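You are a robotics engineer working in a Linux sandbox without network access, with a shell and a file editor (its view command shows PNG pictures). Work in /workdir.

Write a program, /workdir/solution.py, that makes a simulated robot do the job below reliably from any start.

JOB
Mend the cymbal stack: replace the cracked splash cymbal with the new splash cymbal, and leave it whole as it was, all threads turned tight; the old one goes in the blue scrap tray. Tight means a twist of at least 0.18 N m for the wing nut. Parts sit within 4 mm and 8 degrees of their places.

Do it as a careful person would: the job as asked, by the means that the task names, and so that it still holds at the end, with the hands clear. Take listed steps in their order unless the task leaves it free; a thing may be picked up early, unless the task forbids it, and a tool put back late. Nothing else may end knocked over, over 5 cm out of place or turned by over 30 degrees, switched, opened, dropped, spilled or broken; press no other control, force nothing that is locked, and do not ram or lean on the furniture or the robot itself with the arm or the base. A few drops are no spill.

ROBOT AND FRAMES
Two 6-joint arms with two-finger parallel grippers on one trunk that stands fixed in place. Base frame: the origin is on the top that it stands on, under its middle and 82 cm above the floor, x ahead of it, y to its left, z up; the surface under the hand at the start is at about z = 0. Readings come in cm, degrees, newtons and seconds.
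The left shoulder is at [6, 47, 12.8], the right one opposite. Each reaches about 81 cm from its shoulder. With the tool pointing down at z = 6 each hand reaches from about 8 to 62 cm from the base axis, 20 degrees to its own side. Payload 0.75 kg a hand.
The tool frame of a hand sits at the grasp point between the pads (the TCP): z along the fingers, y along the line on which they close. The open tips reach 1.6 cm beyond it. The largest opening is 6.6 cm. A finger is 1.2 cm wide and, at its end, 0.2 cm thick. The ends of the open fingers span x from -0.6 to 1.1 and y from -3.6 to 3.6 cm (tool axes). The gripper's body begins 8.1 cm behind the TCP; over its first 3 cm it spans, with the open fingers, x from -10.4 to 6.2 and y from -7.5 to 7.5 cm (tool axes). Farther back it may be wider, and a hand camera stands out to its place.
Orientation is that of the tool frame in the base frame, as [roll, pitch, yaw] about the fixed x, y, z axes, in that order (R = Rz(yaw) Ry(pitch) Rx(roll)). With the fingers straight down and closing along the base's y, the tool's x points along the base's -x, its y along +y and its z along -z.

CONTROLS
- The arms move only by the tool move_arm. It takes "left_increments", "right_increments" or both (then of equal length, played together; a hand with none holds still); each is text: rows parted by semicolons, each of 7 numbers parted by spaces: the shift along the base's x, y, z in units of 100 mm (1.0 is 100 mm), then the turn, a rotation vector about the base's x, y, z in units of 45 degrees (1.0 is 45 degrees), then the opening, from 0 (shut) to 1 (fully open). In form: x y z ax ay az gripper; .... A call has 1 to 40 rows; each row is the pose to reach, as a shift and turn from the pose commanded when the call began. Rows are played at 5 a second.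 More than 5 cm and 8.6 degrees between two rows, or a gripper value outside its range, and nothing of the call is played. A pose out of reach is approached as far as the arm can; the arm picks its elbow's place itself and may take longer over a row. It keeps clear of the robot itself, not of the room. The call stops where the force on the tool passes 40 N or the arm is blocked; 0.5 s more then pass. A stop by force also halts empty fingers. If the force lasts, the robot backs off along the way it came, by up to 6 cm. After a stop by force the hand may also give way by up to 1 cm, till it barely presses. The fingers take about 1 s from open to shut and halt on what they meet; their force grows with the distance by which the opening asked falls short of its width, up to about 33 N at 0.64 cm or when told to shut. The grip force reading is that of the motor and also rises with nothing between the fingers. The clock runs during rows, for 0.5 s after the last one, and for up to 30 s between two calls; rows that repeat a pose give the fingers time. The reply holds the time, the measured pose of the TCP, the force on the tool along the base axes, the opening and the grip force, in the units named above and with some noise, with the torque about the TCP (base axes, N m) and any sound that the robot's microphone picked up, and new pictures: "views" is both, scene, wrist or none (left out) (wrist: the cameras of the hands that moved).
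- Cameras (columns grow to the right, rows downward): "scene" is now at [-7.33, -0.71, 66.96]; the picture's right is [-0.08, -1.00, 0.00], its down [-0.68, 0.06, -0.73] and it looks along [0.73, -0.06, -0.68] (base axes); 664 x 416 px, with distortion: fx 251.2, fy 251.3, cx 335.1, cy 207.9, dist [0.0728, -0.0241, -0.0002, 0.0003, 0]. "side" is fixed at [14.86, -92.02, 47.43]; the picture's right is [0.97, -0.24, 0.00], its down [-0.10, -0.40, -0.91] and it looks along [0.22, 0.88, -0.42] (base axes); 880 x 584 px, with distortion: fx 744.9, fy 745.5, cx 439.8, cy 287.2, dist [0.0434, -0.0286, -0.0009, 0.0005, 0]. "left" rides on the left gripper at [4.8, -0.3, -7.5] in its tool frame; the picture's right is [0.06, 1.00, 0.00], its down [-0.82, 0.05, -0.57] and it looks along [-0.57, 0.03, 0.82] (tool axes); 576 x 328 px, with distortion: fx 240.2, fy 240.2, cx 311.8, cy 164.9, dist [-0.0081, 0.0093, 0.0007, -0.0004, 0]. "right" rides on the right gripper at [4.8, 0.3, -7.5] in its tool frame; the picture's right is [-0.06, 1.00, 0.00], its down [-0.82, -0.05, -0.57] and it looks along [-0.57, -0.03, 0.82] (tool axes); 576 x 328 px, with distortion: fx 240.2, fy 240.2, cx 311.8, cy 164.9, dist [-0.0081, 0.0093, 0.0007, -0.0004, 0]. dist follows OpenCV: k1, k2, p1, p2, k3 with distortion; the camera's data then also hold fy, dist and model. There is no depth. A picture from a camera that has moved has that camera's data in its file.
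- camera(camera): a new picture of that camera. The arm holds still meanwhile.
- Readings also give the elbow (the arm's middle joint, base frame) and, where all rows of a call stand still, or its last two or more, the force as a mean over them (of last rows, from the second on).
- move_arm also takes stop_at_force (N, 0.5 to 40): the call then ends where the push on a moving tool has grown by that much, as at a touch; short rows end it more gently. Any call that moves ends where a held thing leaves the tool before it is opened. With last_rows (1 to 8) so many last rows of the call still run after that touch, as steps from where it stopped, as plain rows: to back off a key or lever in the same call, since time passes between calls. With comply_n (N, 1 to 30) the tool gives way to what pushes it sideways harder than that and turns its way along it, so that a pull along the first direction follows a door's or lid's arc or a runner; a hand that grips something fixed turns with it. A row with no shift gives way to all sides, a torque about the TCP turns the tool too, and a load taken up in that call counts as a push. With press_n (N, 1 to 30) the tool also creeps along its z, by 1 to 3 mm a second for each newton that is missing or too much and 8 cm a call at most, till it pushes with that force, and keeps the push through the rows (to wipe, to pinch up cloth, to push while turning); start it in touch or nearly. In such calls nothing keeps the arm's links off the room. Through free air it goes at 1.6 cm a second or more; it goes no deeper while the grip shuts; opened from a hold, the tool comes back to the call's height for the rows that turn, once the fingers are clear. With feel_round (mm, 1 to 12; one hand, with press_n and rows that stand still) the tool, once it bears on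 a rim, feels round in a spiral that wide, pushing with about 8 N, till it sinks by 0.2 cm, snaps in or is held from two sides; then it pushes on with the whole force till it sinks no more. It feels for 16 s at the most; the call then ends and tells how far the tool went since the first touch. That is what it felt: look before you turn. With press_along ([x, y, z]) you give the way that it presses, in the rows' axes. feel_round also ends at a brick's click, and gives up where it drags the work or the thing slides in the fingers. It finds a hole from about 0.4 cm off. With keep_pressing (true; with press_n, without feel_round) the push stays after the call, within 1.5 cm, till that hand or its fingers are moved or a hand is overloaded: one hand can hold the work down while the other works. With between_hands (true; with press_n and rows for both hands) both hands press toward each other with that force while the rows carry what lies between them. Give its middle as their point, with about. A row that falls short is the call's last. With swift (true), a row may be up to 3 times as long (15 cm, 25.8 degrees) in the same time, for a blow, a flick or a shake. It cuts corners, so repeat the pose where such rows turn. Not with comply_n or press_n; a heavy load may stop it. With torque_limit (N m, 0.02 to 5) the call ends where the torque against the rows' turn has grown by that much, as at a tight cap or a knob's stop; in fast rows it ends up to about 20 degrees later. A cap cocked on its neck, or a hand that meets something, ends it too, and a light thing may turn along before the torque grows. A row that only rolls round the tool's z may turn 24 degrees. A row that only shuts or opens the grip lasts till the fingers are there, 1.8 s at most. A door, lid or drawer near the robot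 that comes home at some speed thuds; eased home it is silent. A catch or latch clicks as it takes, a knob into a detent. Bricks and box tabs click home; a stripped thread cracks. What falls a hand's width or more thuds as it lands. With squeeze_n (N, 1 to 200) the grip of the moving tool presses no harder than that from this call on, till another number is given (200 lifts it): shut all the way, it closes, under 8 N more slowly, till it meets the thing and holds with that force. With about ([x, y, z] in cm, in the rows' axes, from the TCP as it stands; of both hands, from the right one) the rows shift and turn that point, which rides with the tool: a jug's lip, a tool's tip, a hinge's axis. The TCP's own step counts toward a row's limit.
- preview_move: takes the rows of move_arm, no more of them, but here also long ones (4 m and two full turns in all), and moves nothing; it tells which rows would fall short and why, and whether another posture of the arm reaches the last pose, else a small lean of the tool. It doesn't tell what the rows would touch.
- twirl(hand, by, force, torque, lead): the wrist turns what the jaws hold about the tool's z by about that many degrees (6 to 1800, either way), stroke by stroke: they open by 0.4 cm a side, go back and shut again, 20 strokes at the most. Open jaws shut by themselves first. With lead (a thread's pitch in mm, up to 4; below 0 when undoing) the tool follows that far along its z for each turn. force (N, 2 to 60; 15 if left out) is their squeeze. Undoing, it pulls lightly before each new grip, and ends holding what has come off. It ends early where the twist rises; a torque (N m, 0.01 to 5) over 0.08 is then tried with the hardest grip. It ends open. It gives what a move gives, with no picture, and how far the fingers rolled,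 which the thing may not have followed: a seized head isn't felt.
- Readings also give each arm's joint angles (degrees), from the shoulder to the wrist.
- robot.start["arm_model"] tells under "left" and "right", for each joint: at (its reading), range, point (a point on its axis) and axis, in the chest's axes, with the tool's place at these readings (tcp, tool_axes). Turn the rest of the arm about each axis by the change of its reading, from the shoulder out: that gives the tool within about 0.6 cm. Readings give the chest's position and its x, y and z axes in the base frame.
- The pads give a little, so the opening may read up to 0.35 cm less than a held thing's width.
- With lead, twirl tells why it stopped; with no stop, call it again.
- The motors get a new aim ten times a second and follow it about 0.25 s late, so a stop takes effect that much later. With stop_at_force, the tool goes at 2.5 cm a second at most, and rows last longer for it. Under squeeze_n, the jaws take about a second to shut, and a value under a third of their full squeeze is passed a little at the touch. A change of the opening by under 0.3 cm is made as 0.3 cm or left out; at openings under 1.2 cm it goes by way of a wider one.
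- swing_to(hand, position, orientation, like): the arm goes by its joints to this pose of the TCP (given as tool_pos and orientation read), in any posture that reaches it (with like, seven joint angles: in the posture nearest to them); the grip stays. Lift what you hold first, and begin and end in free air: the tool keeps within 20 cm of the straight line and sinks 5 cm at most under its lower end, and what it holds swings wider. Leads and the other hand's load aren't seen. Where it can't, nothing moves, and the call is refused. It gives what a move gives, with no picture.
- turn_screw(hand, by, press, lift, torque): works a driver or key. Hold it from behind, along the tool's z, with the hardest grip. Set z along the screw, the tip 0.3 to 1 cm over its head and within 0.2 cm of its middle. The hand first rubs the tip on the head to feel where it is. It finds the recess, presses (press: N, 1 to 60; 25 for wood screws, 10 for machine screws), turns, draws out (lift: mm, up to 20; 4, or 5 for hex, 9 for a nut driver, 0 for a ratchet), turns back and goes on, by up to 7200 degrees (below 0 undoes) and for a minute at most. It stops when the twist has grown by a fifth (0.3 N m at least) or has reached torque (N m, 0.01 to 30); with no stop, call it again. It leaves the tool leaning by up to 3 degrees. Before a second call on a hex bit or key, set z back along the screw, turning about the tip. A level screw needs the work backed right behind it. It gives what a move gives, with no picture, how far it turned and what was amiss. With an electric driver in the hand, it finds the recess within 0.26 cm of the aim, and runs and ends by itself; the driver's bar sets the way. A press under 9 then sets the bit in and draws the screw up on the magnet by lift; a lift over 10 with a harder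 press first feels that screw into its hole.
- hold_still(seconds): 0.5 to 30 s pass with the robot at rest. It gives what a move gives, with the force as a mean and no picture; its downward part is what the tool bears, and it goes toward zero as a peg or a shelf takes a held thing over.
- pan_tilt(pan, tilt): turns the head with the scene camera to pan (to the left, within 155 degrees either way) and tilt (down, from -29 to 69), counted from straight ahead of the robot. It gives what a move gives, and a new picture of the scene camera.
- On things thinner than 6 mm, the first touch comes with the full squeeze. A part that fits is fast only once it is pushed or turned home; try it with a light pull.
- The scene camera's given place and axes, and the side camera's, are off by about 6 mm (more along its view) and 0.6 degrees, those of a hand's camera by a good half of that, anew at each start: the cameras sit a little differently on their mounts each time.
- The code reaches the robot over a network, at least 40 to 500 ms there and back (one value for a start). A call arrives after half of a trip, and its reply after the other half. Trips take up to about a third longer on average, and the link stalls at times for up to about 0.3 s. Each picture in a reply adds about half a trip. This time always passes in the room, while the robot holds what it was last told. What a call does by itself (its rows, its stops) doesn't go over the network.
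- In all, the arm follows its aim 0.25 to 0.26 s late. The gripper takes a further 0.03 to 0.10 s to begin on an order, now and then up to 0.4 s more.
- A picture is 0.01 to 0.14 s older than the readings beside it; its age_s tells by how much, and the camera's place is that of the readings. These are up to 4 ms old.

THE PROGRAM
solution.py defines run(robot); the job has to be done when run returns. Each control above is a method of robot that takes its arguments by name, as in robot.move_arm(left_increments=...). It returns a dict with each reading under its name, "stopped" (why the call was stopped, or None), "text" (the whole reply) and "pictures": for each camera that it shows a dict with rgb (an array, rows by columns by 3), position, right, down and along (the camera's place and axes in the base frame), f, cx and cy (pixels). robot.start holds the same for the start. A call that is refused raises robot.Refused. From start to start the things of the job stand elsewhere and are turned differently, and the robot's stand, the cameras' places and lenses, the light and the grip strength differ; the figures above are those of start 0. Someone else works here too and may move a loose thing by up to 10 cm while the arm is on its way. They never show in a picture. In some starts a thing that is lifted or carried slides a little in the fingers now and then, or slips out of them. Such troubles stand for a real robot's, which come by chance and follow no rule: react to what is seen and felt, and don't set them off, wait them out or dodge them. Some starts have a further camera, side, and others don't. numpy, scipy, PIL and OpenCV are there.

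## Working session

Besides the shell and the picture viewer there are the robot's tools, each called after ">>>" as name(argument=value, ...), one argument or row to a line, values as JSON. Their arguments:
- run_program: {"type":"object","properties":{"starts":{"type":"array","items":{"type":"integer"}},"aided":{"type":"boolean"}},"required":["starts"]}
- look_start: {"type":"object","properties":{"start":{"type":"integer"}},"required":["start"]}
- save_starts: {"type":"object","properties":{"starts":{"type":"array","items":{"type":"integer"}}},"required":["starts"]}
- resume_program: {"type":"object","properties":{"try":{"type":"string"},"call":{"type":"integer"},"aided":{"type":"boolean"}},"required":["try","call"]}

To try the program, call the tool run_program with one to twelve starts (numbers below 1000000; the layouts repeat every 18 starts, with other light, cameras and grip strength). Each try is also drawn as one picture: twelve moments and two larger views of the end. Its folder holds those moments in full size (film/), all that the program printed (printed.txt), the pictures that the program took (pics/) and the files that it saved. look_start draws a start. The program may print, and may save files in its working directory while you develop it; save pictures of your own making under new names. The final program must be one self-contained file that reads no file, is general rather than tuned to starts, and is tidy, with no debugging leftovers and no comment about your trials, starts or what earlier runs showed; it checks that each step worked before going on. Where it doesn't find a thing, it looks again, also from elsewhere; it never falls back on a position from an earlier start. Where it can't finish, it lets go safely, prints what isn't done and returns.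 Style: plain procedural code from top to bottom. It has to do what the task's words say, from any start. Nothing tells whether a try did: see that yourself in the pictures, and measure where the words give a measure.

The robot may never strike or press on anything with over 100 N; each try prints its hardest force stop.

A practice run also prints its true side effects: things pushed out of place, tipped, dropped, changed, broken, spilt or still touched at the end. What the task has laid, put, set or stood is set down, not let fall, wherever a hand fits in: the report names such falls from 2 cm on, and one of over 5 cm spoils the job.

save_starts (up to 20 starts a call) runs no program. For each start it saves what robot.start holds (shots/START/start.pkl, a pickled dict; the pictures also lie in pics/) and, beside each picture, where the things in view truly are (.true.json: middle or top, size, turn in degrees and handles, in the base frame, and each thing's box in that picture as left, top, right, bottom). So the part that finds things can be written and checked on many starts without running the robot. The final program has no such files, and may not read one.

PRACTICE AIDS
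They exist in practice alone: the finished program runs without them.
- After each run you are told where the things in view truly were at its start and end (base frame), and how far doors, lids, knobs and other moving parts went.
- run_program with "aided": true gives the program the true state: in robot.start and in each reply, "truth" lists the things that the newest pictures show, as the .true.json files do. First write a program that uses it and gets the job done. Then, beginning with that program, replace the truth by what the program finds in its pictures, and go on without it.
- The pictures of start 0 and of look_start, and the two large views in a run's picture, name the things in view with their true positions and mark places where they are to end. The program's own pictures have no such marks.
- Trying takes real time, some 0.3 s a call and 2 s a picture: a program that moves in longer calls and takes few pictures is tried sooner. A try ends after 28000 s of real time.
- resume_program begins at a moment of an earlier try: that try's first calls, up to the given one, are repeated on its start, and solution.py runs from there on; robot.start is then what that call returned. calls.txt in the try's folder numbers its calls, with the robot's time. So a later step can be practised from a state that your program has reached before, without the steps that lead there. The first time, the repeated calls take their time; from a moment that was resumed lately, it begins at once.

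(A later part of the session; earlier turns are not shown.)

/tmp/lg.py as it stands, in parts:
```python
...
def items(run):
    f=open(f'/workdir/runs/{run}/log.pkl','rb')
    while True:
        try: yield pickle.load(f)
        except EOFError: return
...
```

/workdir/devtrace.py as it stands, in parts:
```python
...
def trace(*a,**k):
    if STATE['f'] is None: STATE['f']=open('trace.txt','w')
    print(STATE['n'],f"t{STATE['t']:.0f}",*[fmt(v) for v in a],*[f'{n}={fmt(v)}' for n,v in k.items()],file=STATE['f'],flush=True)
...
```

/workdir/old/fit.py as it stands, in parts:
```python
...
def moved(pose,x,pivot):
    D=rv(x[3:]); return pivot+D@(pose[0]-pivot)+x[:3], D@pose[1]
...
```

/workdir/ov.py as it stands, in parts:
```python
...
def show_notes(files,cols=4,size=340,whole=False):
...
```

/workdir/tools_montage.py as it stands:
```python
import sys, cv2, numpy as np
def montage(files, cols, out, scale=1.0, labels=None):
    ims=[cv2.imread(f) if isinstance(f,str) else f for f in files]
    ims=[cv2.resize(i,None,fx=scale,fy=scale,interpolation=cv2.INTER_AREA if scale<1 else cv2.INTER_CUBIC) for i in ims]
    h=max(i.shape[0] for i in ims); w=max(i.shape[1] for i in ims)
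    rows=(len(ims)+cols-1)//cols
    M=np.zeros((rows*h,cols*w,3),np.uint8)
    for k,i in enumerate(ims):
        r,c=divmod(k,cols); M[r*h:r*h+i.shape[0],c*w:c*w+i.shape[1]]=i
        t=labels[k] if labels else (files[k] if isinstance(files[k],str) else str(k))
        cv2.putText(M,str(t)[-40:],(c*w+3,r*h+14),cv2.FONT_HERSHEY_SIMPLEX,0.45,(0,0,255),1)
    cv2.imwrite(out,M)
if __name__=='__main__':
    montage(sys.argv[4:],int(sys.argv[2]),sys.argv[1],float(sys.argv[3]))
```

>>> run_program(
  starts=[4,14,5,6,7,8,9,11,12,13,15,17],
  aided=true,
)

```text
start 4: the program ran to its end; ended at 1080 s after 510 calls; force stops 0; side effects: none; picture: runs/057_start4/film.png
truly, at the start (base frame, cm): new splash cymbal middle [29.3, 26.0, 5.4], turned -90.0 degrees; bell cymbal middle [28.3, 0.0, 10.0], turned -90.0 degrees; wing nut middle [28.3, 0.0, 12.4], turned -90.0 degrees; cracked splash cymbal middle [28.3, 0.0, 7.2], turned -90.0 degrees; scrap top [25.8, -25.0, 1.2], turned -90.0 degrees; cymbal stand middle [28.3, 0.0, 6.9], turned -90.0 degrees; cymbal leaflet middle [52.8, 3.2, 13.3], turned -92.0 degrees; cymbal board middle [25.8, -0.5, 3.8], turned -90.0 degrees; blue scrap tray middle [25.8, -25.0, 2.2], turned -90.0 degrees
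truly, at the end (base frame, cm): new splash cymbal middle [28.3, 0.1, 7.2], turned -84.0 degrees; bell cymbal middle [28.4, -0.1, 10.0], turned -75.0 degrees; wing nut middle [28.3, 0.0, 12.3], turned -147.0 degrees; cracked splash cymbal middle [27.4, -26.0, 2.4], turned -55.0 degrees; scrap top [25.8, -25.0, 1.2], turned -90.0 degrees; blue scrap tray middle [25.8, -25.0, 2.2], turned -90.0 degrees
Done: the new splash is on the stack, the wing nut is tight, the cracked splash is in the tray.

start 14: the program ran to its end; ended at 1088 s after 502 calls; force stops 0; side effects: none; picture: runs/057_start14/film.png
truly, at the start (base frame, cm): new splash cymbal middle [34.3, 31.0, 5.4], turned -90.0 degrees; bell cymbal middle [33.3, 5.0, 10.0], turned -90.0 degrees; wing nut middle [33.3, 5.0, 12.4], turned -90.0 degrees; cracked splash cymbal middle [33.3, 5.0, 7.2], turned -90.0 degrees; scrap top [30.8, -20.0, 1.2], turned -90.0 degrees; blue scrap tray middle [30.8, -20.0, 2.2], turned -90.0 degrees; cymbal stand middle [33.3, 5.0, 6.9], turned -90.0 degrees; cymbal board middle [30.8, 4.5, 3.8], turned -90.0 degrees; cymbal leaflet middle [57.3, 10.3, 13.3], turned -89.0 degrees
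truly, at the end (base frame, cm): new splash cymbal middle [33.2, 5.1, 7.2], turned -57.0 degrees; bell cymbal middle [33.2, 5.0, 10.0], turned -108.0 degrees; wing nut middle [33.3, 5.0, 12.3], turned 126.0 degrees; cracked splash cymbal middle [32.2, -20.8, 2.4], turned -53.0 degrees; scrap top [30.8, -20.0, 1.2], turned -90.0 degrees; blue scrap tray middle [30.8, -20.0, 2.2], turned -90.0 degrees; cymbal stand middle [33.3, 5.0, 6.9], turned -90.0 degrees; cymbal board middle [30.8, 4.5, 3.8], turned -90.0 degrees
Done: the new splash is on the stack, the wing nut is tight, the cracked splash is in the tray.

start 5: the program ran to its end; ended at 1205 s after 480 calls; force stops 0; side effects: none; picture: runs/057_start5/film.png
truly, at the start (base frame, cm): new splash cymbal middle [29.3, 26.0, 5.4], turned -90.0 degrees; bell cymbal middle [28.3, 0.0, 10.0], turned -90.0 degrees; wing nut middle [28.3, 0.0, 12.4], turned -90.0 degrees; cracked splash cymbal middle [28.3, 0.0, 7.2], turned -90.0 degrees; scrap top [25.8, -25.0, 1.2], turned -90.0 degrees; blue scrap tray middle [25.8, -25.0, 2.2], turned -90.0 degrees; cymbal leaflet middle [51.4, 3.2, 13.3], turned -89.0 degrees; cymbal stand middle [28.3, 0.0, 6.9], turned -90.0 degrees; cymbal board middle [25.8, -0.5, 3.8], turned -90.0 degrees
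truly, at the end (base frame, cm): new splash cymbal middle [28.2, 0.1, 7.2], turned -55.0 degrees; bell cymbal middle [28.2, 0.0, 10.0], turned -94.0 degrees; wing nut middle [28.3, 0.0, 12.3], turned -65.0 degrees; cracked splash cymbal middle [27.3, -25.7, 2.4], turned -53.0 degrees; scrap top [25.8, -25.0, 1.2], turned -90.0 degrees; blue scrap tray middle [25.8, -25.0, 2.2], turned -90.0 degrees
Done: the new splash is on the stack, the wing nut is tight, the cracked splash is in the tray.

start 6: the program ran to its end; ended at 1101 s after 503 calls; force stops 0; side effects: none; picture: runs/057_start6/film.png
truly, at the start (base frame, cm): new splash cymbal middle [29.3, 26.0, 5.4], turned -90.0 degrees; bell cymbal middle [28.3, 0.0, 10.0], turned -90.0 degrees; wing nut middle [28.3, 0.0, 12.4], turned -90.0 degrees; cracked splash cymbal middle [28.3, 0.0, 7.2], turned -90.0 degrees; scrap top [25.8, -25.0, 1.2], turned -90.0 degrees; blue scrap tray middle [25.8, -25.0, 2.2], turned -90.0 degrees; cymbal stand middle [28.3, 0.0, 6.9], turned -90.0 degrees; cymbal leaflet middle [51.3, -0.6, 13.3], turned -89.0 degrees; cymbal board middle [25.8, -0.5, 3.8], turned -90.0 degrees
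truly, at the end (base frame, cm): new splash cymbal middle [28.3, 0.1, 7.2], turned -35.0 degrees; thick felt middle [28.3, -0.1, 9.5], turned -178.0 degrees; bell cymbal middle [28.2, -0.1, 10.0], turned -107.0 degrees; wing nut middle [28.3, 0.0, 12.3], turned 68.0 degrees; cracked splash cymbal middle [27.2, -25.8, 2.4], turned -53.0 degrees; scrap top [25.8, -25.0, 1.2], turned -90.0 degrees; blue scrap tray middle [25.8, -25.0, 2.2], turned -90.0 degrees
Done: the new splash is on the stack, the wing nut is tight, the cracked splash is in the tray.

start 7: the program ran to its end; ended at 1057 s after 523 calls; force stops 0; side effects: none; picture: runs/057_start7/film.png
truly, at the start (base frame, cm): new splash cymbal middle [29.3, 26.0, 5.4], turned -90.0 degrees; bell cymbal middle [28.3, 0.0, 10.0], turned -90.0 degrees; wing nut middle [28.3, 0.0, 12.4], turned -90.0 degrees; cracked splash cymbal middle [28.3, 0.0, 7.2], turned -90.0 degrees; scrap top [25.8, -25.0, 1.2], turned -90.0 degrees; blue scrap tray middle [25.8, -25.0, 2.2], turned -90.0 degrees; cymbal leaflet middle [52.1, -7.0, 13.3], turned -90.0 degrees; cymbal stand middle [28.3, 0.0, 6.9], turned -90.0 degrees; cymbal board middle [25.8, -0.5, 3.8], turned -90.0 degrees
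truly, at the end (base frame, cm): new splash cymbal middle [28.2, 0.2, 7.2], turned -75.0 degrees; bell cymbal middle [28.1, 0.0, 10.0], turned -104.0 degrees; wing nut middle [28.3, 0.0, 12.3], turned -143.0 degrees; cracked splash cymbal middle [27.3, -25.8, 2.4], turned -55.0 degrees; scrap top [25.8, -25.0, 1.2], turned -90.0 degrees; blue scrap tray middle [25.8, -25.0, 2.2], turned -90.0 degrees
Done: the new splash is on the stack, the wing nut is tight, the cracked splash is in the tray.

start 8: the program ran to its end; ended at 1020 s after 480 calls; force stops 0; side effects: none; picture: runs/057_start8/film.png
truly, at the start (base frame, cm): new splash cymbal middle [29.3, 26.0, 5.4], turned -90.0 degrees; bell cymbal middle [28.3, 0.0, 10.0], turned -90.0 degrees; wing nut middle [28.3, 0.0, 12.4], turned -90.0 degrees; cracked splash cymbal middle [28.3, 0.0, 7.2], turned -90.0 degrees; scrap top [25.8, -25.0, 1.2], turned -90.0 degrees; cymbal leaflet middle [52.1, -8.5, 13.3], turned -87.0 degrees; cymbal stand middle [28.3, 0.0, 6.9], turned -90.0 degrees; blue scrap tray middle [25.8, -25.0, 2.2], turned -90.0 degrees; cymbal board middle [25.8, -0.5, 3.8], turned -90.0 degrees
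truly, at the end (base frame, cm): new splash cymbal middle [28.3, 0.1, 7.2], turned -85.0 degrees; thick felt middle [28.2, 0.0, 9.5], turned 111.0 degrees; bell cymbal middle [28.3, -0.1, 10.0], turned -104.0 degrees; wing nut middle [28.3, 0.0, 12.3], turned 67.0 degrees; cracked splash cymbal middle [27.2, -26.1, 2.4], turned -52.0 degrees; scrap top [25.8, -25.0, 1.2], turned -90.0 degrees; blue scrap tray middle [25.8, -25.0, 2.2], turned -90.0 degrees
Setback: the red felt did not stay where it was set.
Done: the new splash is on the stack, the wing nut is tight, the cracked splash is in the tray.

start 9: the program ran to its end; ended at 1018 s after 513 calls; force stops 0; side effects: none; picture: runs/057_start9/film.png
truly, at the start (base frame, cm): new splash cymbal middle [29.3, 26.0, 5.4], turned -90.0 degrees; bell cymbal middle [28.3, 0.0, 10.0], turned -90.0 degrees; wing nut middle [28.3, 0.0, 12.4], turned -90.0 degrees; cracked splash cymbal middle [28.3, 0.0, 7.2], turned -90.0 degrees; scrap top [25.8, -25.0, 1.2], turned -90.0 degrees; cymbal stand middle [28.3, 0.0, 6.9], turned -90.0 degrees; blue scrap tray middle [25.8, -25.0, 2.2], turned -90.0 degrees; cymbal leaflet middle [53.1, -11.0, 13.3], turned -91.0 degrees; cymbal board middle [25.8, -0.5, 3.8], turned -90.0 degrees
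truly, at the end (base frame, cm): new splash cymbal middle [28.2, 0.0, 7.2], turned -74.0 degrees; thick felt middle [28.3, -0.1, 9.5], turned 137.0 degrees; bell cymbal middle [28.2, -0.2, 10.0], turned -106.0 degrees; wing nut middle [28.2, -0.1, 12.3], turned 27.0 degrees; cracked splash cymbal middle [27.4, -23.9, 2.4], turned -79.0 degrees; scrap top [25.8, -25.0, 1.2], turned -90.0 degrees; blue scrap tray middle [25.8, -25.0, 2.2], turned -90.0 degrees; cymbal leaflet middle [53.1, -11.0, 13.3], turned -91.0 degrees
Done: the new splash is on the stack, the wing nut is tight, the cracked splash is in the tray.

start 11: the program ran to its end; ended at 1171 s after 507 calls; force stops 0; side effects: none; picture: runs/057_start11/film.png
truly, at the start (base frame, cm): new splash cymbal middle [29.3, 26.0, 5.4], turned -90.0 degrees; bell cymbal middle [28.3, 0.0, 10.0], turned -90.0 degrees; wing nut middle [28.3, 0.0, 12.4], turned -90.0 degrees; cracked splash cymbal middle [28.3, 0.0, 7.2], turned -90.0 degrees; scrap top [25.8, -25.0, 1.2], turned -90.0 degrees; cymbal stand middle [28.3, 0.0, 6.9], turned -90.0 degrees; cymbal board middle [25.8, -0.5, 3.8], turned -90.0 degrees; cymbal leaflet middle [52.2, -3.4, 13.3], turned -87.0 degrees; blue scrap tray middle [25.8, -25.0, 2.2], turned -90.0 degrees
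truly, at the end (base frame, cm): new splash cymbal middle [28.3, 0.1, 7.2], turned -84.0 degrees; thick felt middle [28.3, -0.1, 9.5], turned 143.0 degrees; bell cymbal middle [28.2, -0.2, 10.0], turned -106.0 degrees; wing nut middle [28.3, 0.0, 12.3], turned -148.0 degrees; cracked splash cymbal middle [27.4, -23.9, 2.4], turned -79.0 degrees; scrap top [25.8, -25.0, 1.2], turned -90.0 degrees; blue scrap tray middle [25.8, -25.0, 2.2], turned -90.0 degrees
Done: the new splash is on the stack, the wing nut is tight, the cracked splash is in the tray.

start 12: the program ran to its end; ended at 1137 s after 527 calls; force stops 0; side effects: none; picture: runs/057_start12/film.png
truly, at the start (base frame, cm): new splash cymbal middle [29.3, 26.0, 5.4], turned -90.0 degrees; bell cymbal middle [28.3, 0.0, 10.0], turned -90.0 degrees; wing nut middle [28.3, 0.0, 12.4], turned -90.0 degrees; cracked splash cymbal middle [28.3, 0.0, 7.2], turned -90.0 degrees; scrap top [25.8, -25.0, 1.2], turned -90.0 degrees; cymbal stand middle [28.3, 0.0, 6.9], turned -90.0 degrees; cymbal board middle [25.8, -0.5, 3.8], turned -90.0 degrees; cymbal leaflet middle [51.9, 0.5, 13.3], turned -91.0 degrees; blue scrap tray middle [25.8, -25.0, 2.2], turned -90.0 degrees
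truly, at the end (base frame, cm): new splash cymbal middle [28.2, 0.2, 7.2], turned -49.0 degrees; bell cymbal middle [28.2, 0.0, 10.0], turned -90.0 degrees; wing nut middle [28.3, 0.1, 12.3], turned 131.0 degrees; cracked splash cymbal middle [25.6, -23.8, 2.4], turned -70.0 degrees; scrap top [25.8, -25.0, 1.2], turned -90.0 degrees; blue scrap tray middle [25.8, -25.0, 2.2], turned -90.0 degrees
Done: the new splash is on the stack, the wing nut is tight, the cracked splash is in the tray.

start 13: the program ran to its end; ended at 1020 s after 506 calls; force stops 0; side effects: none; picture: runs/057_start13/film.png
truly, at the start (base frame, cm): new splash cymbal middle [29.3, 26.0, 5.4], turned -90.0 degrees; bell cymbal middle [28.3, 0.0, 10.0], turned -90.0 degrees; wing nut middle [28.3, 0.0, 12.4], turned -90.0 degrees; cracked splash cymbal middle [28.3, 0.0, 7.2], turned -90.0 degrees; scrap top [25.8, -25.0, 1.2], turned -90.0 degrees; cymbal stand middle [28.3, 0.0, 6.9], turned -90.0 degrees; cymbal board middle [25.8, -0.5, 3.8], turned -90.0 degrees; blue scrap tray middle [25.8, -25.0, 2.2], turned -90.0 degrees; cymbal leaflet middle [52.6, -4.7, 13.3], turned -92.0 degrees
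truly, at the end (base frame, cm): new splash cymbal middle [28.2, 0.2, 7.2], turned -84.0 degrees; bell cymbal middle [28.2, 0.0, 10.0], turned -97.0 degrees; wing nut middle [28.3, 0.0, 12.3], turned -142.0 degrees; cracked splash cymbal middle [27.3, -26.2, 2.4], turned -55.0 degrees; scrap top [25.8, -25.0, 1.2], turned -90.0 degrees; blue scrap tray middle [25.8, -25.0, 2.2], turned -90.0 degrees
Done: the new splash is on the stack, the wing nut is tight, the cracked splash is in the tray.

start 15: the program ran to its end; ended at 685 s after 233 calls; force stops 0; side effects: none; picture: runs/057_start15/film.png
truly, at the start (base frame, cm): new splash cymbal middle [39.3, 21.0, 5.4], turned -90.0 degrees; bell cymbal middle [38.3, -5.0, 10.0], turned -90.0 degrees; wing nut middle [38.3, -5.0, 12.4], turned -90.0 degrees; cracked splash cymbal middle [38.3, -5.0, 7.2], turned -90.0 degrees; scrap top [35.8, -30.0, 1.2], turned -90.0 degrees; cymbal stand middle [38.3, -5.0, 6.9], turned -90.0 degrees; cymbal board middle [35.8, -5.5, 3.8], turned -90.0 degrees; blue scrap tray middle [35.8, -30.0, 2.2], turned -90.0 degrees; cymbal leaflet middle [63.4, 2.6, 13.3], turned -90.0 degrees
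truly, at the end (base frame, cm): new splash cymbal middle [39.3, 21.0, 5.4], turned -90.0 degrees; bell cymbal middle [38.3, -5.0, 10.0], turned -90.0 degrees; wing nut middle [39.0, -4.4, 13.5], turned 117.0 degrees; cracked splash cymbal middle [38.3, -5.0, 7.2], turned -90.0 degrees; scrap top [35.8, -30.0, 1.2], turned -90.0 degrees; blue scrap tray middle [35.8, -30.0, 2.2], turned -90.0 degrees
Setback: the wing nut is not seen on the rod.
Setback: the wing nut is not seen on the rod.
Setback: the wing nut is not seen on the rod.
Setback: the wing nut is not seen on the rod.
Setback: the wing nut is not seen on the rod.
Setback: the wing nut is not seen on the rod.
Setback: the wing nut is not seen on the rod.
Setback: the wing nut is not seen on the rod.
Setback: the wing nut is not seen on the rod.
Setback: the wing nut is not seen on the rod.
Setback: the wing nut is not seen on the rod.
Setback: the wing nut is not seen on the rod.
Setback: the wing nut is not seen on the rod.
Setback: the wing nut is not seen on the rod.
Setback: the wing nut is not seen on the rod.
Setback: the wing nut is not seen on the rod.
Stopped, because too many steps went wrong. Not done: the new splash is not on the rod; the wing nut is not on the rod; the cracked splash is not in the scrap tray; the wing nut is not tight.

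start 17: the program ran to its end; ended at 684 s after 238 calls; force stops 0; side effects: none; picture: runs/057_start17/film.png
truly, at the start (base frame, cm): new splash cymbal middle [34.3, 31.0, 5.4], turned -90.0 degrees; bell cymbal middle [33.3, 5.0, 10.0], turned -90.0 degrees; wing nut middle [33.3, 5.0, 12.4], turned -90.0 degrees; cracked splash cymbal middle [33.3, 5.0, 7.2], turned -90.0 degrees; scrap top [30.8, -20.0, 1.2], turned -90.0 degrees; blue scrap tray middle [30.8, -20.0, 2.2], turned -90.0 degrees; cymbal stand middle [33.3, 5.0, 6.9], turned -90.0 degrees; cymbal board middle [30.8, 4.5, 3.8], turned -90.0 degrees; cymbal leaflet middle [56.4, 4.2, 13.3], turned -90.0 degrees
truly, at the end (base frame, cm): new splash cymbal middle [34.3, 31.0, 5.4], turned -90.0 degrees; bell cymbal middle [33.3, 5.0, 10.0], turned -90.0 degrees; wing nut middle [33.4, 4.2, 13.5], turned -180.0 degrees; cracked splash cymbal middle [33.3, 5.0, 7.2], turned -90.0 degrees; scrap top [30.8, -20.0, 1.2], turned -90.0 degrees; blue scrap tray middle [30.8, -20.0, 2.2], turned -90.0 degrees; cymbal stand middle [33.3, 5.0, 6.9], turned -90.0 degrees; cymbal board middle [30.8, 4.5, 3.8], turned -90.0 degrees
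Setback: the wing nut is not seen on the rod.
Setback: the wing nut is not seen on the rod.
Setback: the wing nut is not seen on the rod.
Setback: the wing nut is not seen on the rod.
Setback: the wing nut is not seen on the rod.
Setback: the wing nut is not seen on the rod.
Setback: the wing nut is not seen on the rod.
Setback: the wing nut is not seen on the rod.
Setback: the wing nut is not seen on the rod.
Setback: the wing nut is not seen on the rod.
Setback: the wing nut is not seen on the rod.
Setback: the wing nut is not seen on the rod.
Setback: the wing nut is not seen on the rod.
Setback: the wing nut is not seen on the rod.
Setback: the fingers missed the nut's wings.
Setback: the wing nut is not seen on the rod.
Stopped, because too many steps went wrong. Not done: the new splash is not on the rod; the wing nut is not on the rod; the cracked splash is not in the scrap tray; the wing nut is not tight.
```

```bash
cd /workdir; for s in 15 17; do echo == $s; ./tr 057_start$s "turn|pull|WHERE|NOTE|MISSED|STAND" 150 | sed -n '12,26p'; done; for s in 4 14 5 6 7 8 9 11 12 13; do echo "== $s" $(./tr 057_start$s "FIRM" 110 | awk '{print $4,substr($5,1,1)}' | tail -4) '|' $(./tr 057_start$s "pull" | awk '{print $4}') '|' $(./tr 057_start$s "STAND|STOPPED|LOST|failed" 70); done; python - <<'E'
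from ov import *
fs=[sorted(glob.glob(f'runs/057_start{s}/n_*.pkl'))[k] for s in (15,17) for k in (0,1,2,3)]
show_notes(fs,4,320)
E
```

```text
== 15
116 t288 turn -200.43 -180.10 11.633 [-0.08  0.32  2.91] 3.10 T -0.08 F -2.30 None
120 t298 turn -200.33 -179.90 11.695 [-0.14  0.35  2.71] 3.14 T -0.05 F 2.60 None
124 t308 turn -200.43 -180.10 11.758 [-0.03  0.19  2.78] 3.10 T -0.07 F -3.40 None
130 t321 turn -200.33 -179.90 11.820 [0.03 0.19 2.73] 3.10 T -0.01 F 1.10 None
135 t330 pull 0.77 [ -8.1 -10.1  -5. ]
140 t337 WHERE loose 117.00 d 5 [39.0, -4.4, 13.5] bell [38.3, -5.0, 10.0] [9.1, 11.0] -90.00 0 stand [38.3, -5.0, 6.9] -90.00
142 t338 NOTE again nut true [ 0.7  0.6 13.5] tilt 40 yaw 117.00 err [ 0.28 -0.06 -1.05]
142 t338 MISSED the nut is not seen on the rod
146 t351 NOTE again nut true [ 0.7  0.6 13.5] tilt 40 yaw 117.00 err [-0.44 -0.58 -1.19]
148 t359 NOTE again nut true [ 0.7  0.6 13.5] tilt 40 yaw 117.00 err [-0.13 -0.16 -0.4 ]
148 t359 MISSED the nut is not seen on the rod
152 t370 NOTE again nut true [ 0.7  0.6 13.5] tilt 40 yaw 117.00 err [-0.45 -0.51 -0.64]
154 t384 NOTE again nut true [ 0.7  0.6 13.5] tilt 40 yaw 117.00 err [-0.53 -0.9  -1.03]
154 t384 MISSED the nut is not seen on the rod
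158 t397 NOTE again nut true [ 0.7  0.6 13.5] tilt 40 yaw 117.00 err [-0.48 -0.46 -0.61]
== 17
116 t271 turn -200.81 -180.50 11.595 [0.22 0.09 2.69] 3.12 T -0.05 F 0.10 None
120 t280 turn -200.31 -179.80 11.658 [0.2  0.04 2.54] 3.12 T -0.05 F -0.30 None
125 t291 turn -200.51 -179.80 11.720 [0.32 0.1  2.7 ] 3.12 T -0.02 F -2.50 None
130 t302 turn -200.71 -180.40 11.783 [ 0.06 -0.06  2.84] 3.12 T -0.02 F -0.50 None
134 t311 turn -200.31 -180.20 11.845 [ 0.11 -0.09  2.72] 3.12 T 0.02 F -0.60 None
139 t319 pull 0.89 [-2.1  1.6 -4.2]
144 t327 WHERE loose -174.00 d 3 [33.5, 4.2, 13.5] bell [33.3, 5.0, 10.0] [9.1, 11.0] -90.00 0 stand [33.3, 5.0, 6.9] -90.00
146 t328 NOTE again nut true [ 0.2 -0.8 13.5] tilt 38 yaw -174.00 err [-0.04  0.21 -0.31]
146 t328 MISSED the nut is not seen on the rod
150 t339 NOTE again nut true [ 0.2 -0.8 13.5] tilt 38 yaw -174.00 err [-0.28  0.62  0.25]
152 t346 NOTE again nut true [ 0.2 -0.8 13.5] tilt 38 yaw -174.00 err [ 0.19  0.64 -0.65]
152 t346 MISSED the nut is not seen on the rod
156 t358 NOTE again nut true [ 0.2 -0.8 13.5] tilt 38 yaw -174.00 err [-0.27  0.69  0.21]
158 t364 NOTE again nut true [ 0.2 -0.8 13.5] tilt 38 yaw -174.00 err [-0.19  0.22 -0.14]
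158 t364 MISSED the nut is not seen on the rod
== 4 10.952 F 10.937 F 10.922 T 10.917 T | 0.58 |
== 14 10.950 F 10.936 F 10.920 T 10.915 T | 0.70 |
== 5 10.950 F 10.936 F 10.920 T 10.915 T | 0.51 |
== 6 10.950 F 10.936 F 10.920 T 10.916 T | 0.46 |
== 7 10.952 F 10.938 F 10.922 T 10.918 T | 0.28 0.68 |
== 8 10.949 F 10.935 F 10.919 T 10.914 T | 0.79 |
== 9 10.936 F 10.922 F 10.906 T 10.901 T | 0.21 0.43 |
== 11 10.936 F 10.919 F 10.904 T 10.902 T | 0.34 | 490 t1144 STOPPED move_arm stopped in row 4 (right hand): the torque g
== 12 10.930 F 10.916 F 10.900 T 10.895 T | 0.88 |
== 13 10.953 F 10.939 F 10.924 T 10.919 T | 0.79 |
```

View /workdir/v/m.png

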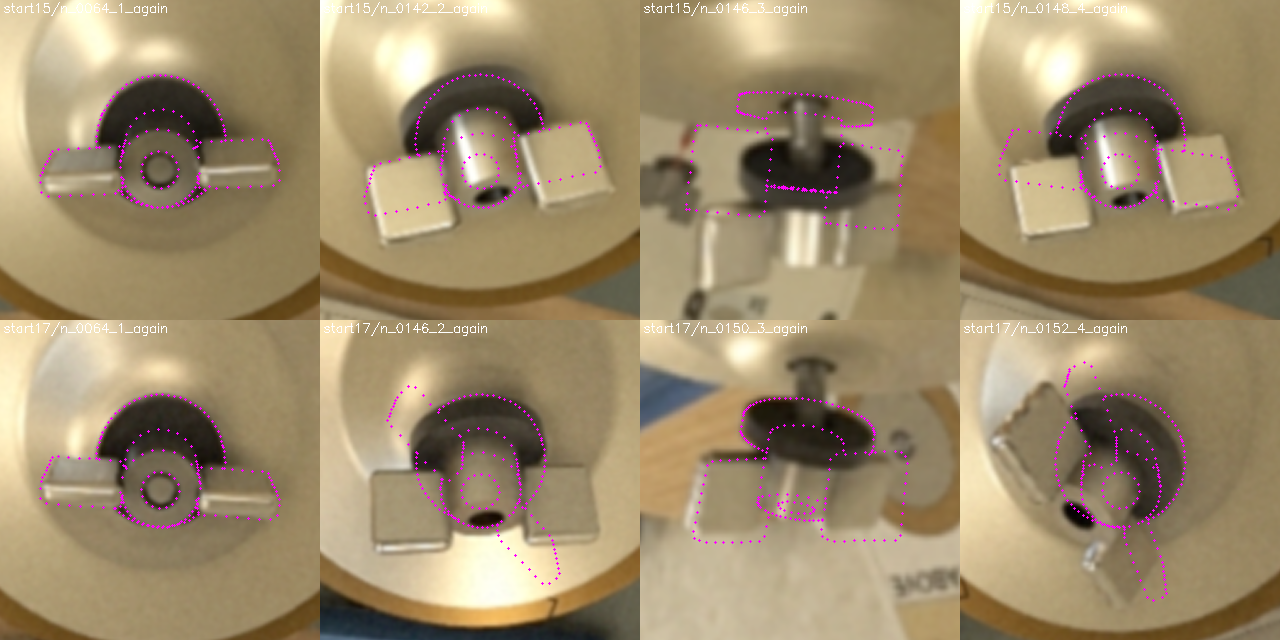

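```bash
cd /workdir && cat > st.py <<'E'
import sys,glob,re,numpy as np
np.set_printoptions(precision=2,suppress=True,linewidth=200)
# per run: largest held changes per part, moved parts, entries
for d in sorted(sum((glob.glob(f'runs/{p}*') for p in sys.argv[1:]),[])):
    L=open(d+'/trace.txt').read().splitlines(); name=None; out={}; ent=[]; last={}; moved=[]
    vec=lambda s:[np.array(x.split(),float) for x in re.findall(r'\[([^\]]*)\]',s)]
    for l in L:
        w=l.split()
        if w[2]=='NOTE':
            name=w[5] if w[4] in('wing','red') else w[4]
            v=vec(l)
            if w[3]=='again':
                if name in last and v[0][2]<4 and last[name][2]<4 and np.linalg.norm(v[0]-last[name])>.3: moved.append((w[0],name,v[0]-last[name]))
                last[name]=v[0]
        elif w[2]=='held':
            v=vec(l)[0]; out.setdefault(name,[]).append('%.1f/%.0f'%(np.linalg.norm(v[:3]),np.linalg.norm(v[3:])))
        elif w[2]=='entry': ent.append(name[:3]+'%.1f'%vec(l)[0][2])
    print(d[5:],' '.join(k[:3]+':'+max(v,key=lambda s:float(s.split('/')[0])+float(s.split('/')[1])/10) for k,v in out.items()),'|',*ent,'|',*moved,'| nudges',sum(' push ' in l for l in L))
E
python st.py 037_start0 056 057
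```

```text
037_start0 nut:0.1/5 fel:0.2/1 cra:0.1/1 bel:1.0/9 new:0.4/2 | new12.1 fel11.7 bel12.9 bel13.3 bel14.0 bel14.3 bel11.6 nut12.6 nut12.6 nut12.0 | ('310', 'nut', array([2.3, 1.9, 0. ])) | nudges 1
056_start1 nut:0.2/4 fel:0.2/1 cra:0.1/1 bel:0.3/1 new:0.4/1 | new11.6 fel12.1 bel11.9 nut12.1 | | nudges 0
056_start10 nut:0.5/5 fel:0.2/1 cra:0.1/2 bel:1.5/10 new:0.1/1 | new11.7 fel12.2 bel13.6 bel13.3 bel13.6 bel13.6 bel11.9 nut12.1 | | nudges 0
056_start14 nut:0.2/2 fel:0.1/1 cra:0.1/1 | | | nudges 0
056_start2 nut:0.1/3 fel:0.2/2 cra:0.2/1 bel:0.2/2 new:0.2/1 | new11.5 fel12.1 bel11.7 nut11.9 | | nudges 0
056_start3 nut:0.5/5 fel:0.2/3 cra:0.1/2 bel:1.2/4 new:0.6/2 | new12.7 new11.3 fel12.4 bel11.8 nut12.1 | | nudges 0
056_start4 nut:0.3/6 fel:0.0/1 cra:0.2/0 | | | nudges 0
057_start11 nut:0.3/4 fel:0.1/1 cra:0.5/3 bel:0.6/3 new:0.2/1 | new11.6 fel12.1 bel11.7 nut12.0 | | nudges 0
057_start12 nut:0.4/6 fel:0.2/0 cra:1.3/5 bel:0.6/2 new:0.7/3 | new11.5 fel12.1 bel11.7 nut12.6 nut11.8 | | nudges 0
057_start13 nut:3.1/28 fel:0.3/1 cra:0.2/1 bel:0.3/3 new:0.2/1 | new11.6 fel12.2 bel11.7 nut12.2 | | nudges 0
057_start14 nut:0.3/4 fel:0.1/0 cra:0.5/3 bel:0.3/3 new:0.2/1 | new11.8 fel11.9 bel11.8 nut12.2 | | nudges 0
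057_start15  | | | nudges 0
057_start17  | | | nudges 0
057_start4 nut:2.0/18 fel:0.1/1 cra:0.1/1 bel:0.2/1 new:0.1/1 | new11.6 fel12.1 bel11.5 nut12.0 | | nudges 1
057_start5 nut:0.3/4 fel:0.1/1 cra:0.1/2 bel:0.2/2 new:0.2/1 | new11.7 fel12.0 bel11.7 nut11.8 | | nudges 0
057_start6 nut:0.1/2 fel:0.9/1 cra:0.3/2 bel:0.3/3 new:0.3/1 | new11.4 fel12.1 bel11.8 nut12.3 | | nudges 0
057_start7 nut:0.2/4 fel:0.1/1 cra:0.6/4 bel:0.3/3 new:0.1/1 | new11.4 fel12.2 bel11.7 nut12.1 | | nudges 0
057_start8 nut:0.2/6 fel:0.1/1 cra:0.5/1 bel:0.8/6 new:0.2/1 | new11.5 fel11.7 bel11.5 nut12.8 nut12.3 | | nudges 0
057_start9 nut:0.2/4 fel:0.2/0 cra:0.1/1 bel:0.3/3 new:0.3/1 | new11.6 fel12.0 bel11.8 nut12.6 nut12.0 | | nudges 0
```

```bash
cd /workdir && wc -l src/*.py
```

```text
  128 src/a_head.py
  228 src/b_arm.py
  147 src/c_room.py
  261 src/d_see.py
  104 src/d_see_parts.py
  125 src/e_learn.py
  147 src/f_find.py
  405 src/g_handle.py
  177 src/h_nut.py
  132 src/z_run.py
 1854 total
```

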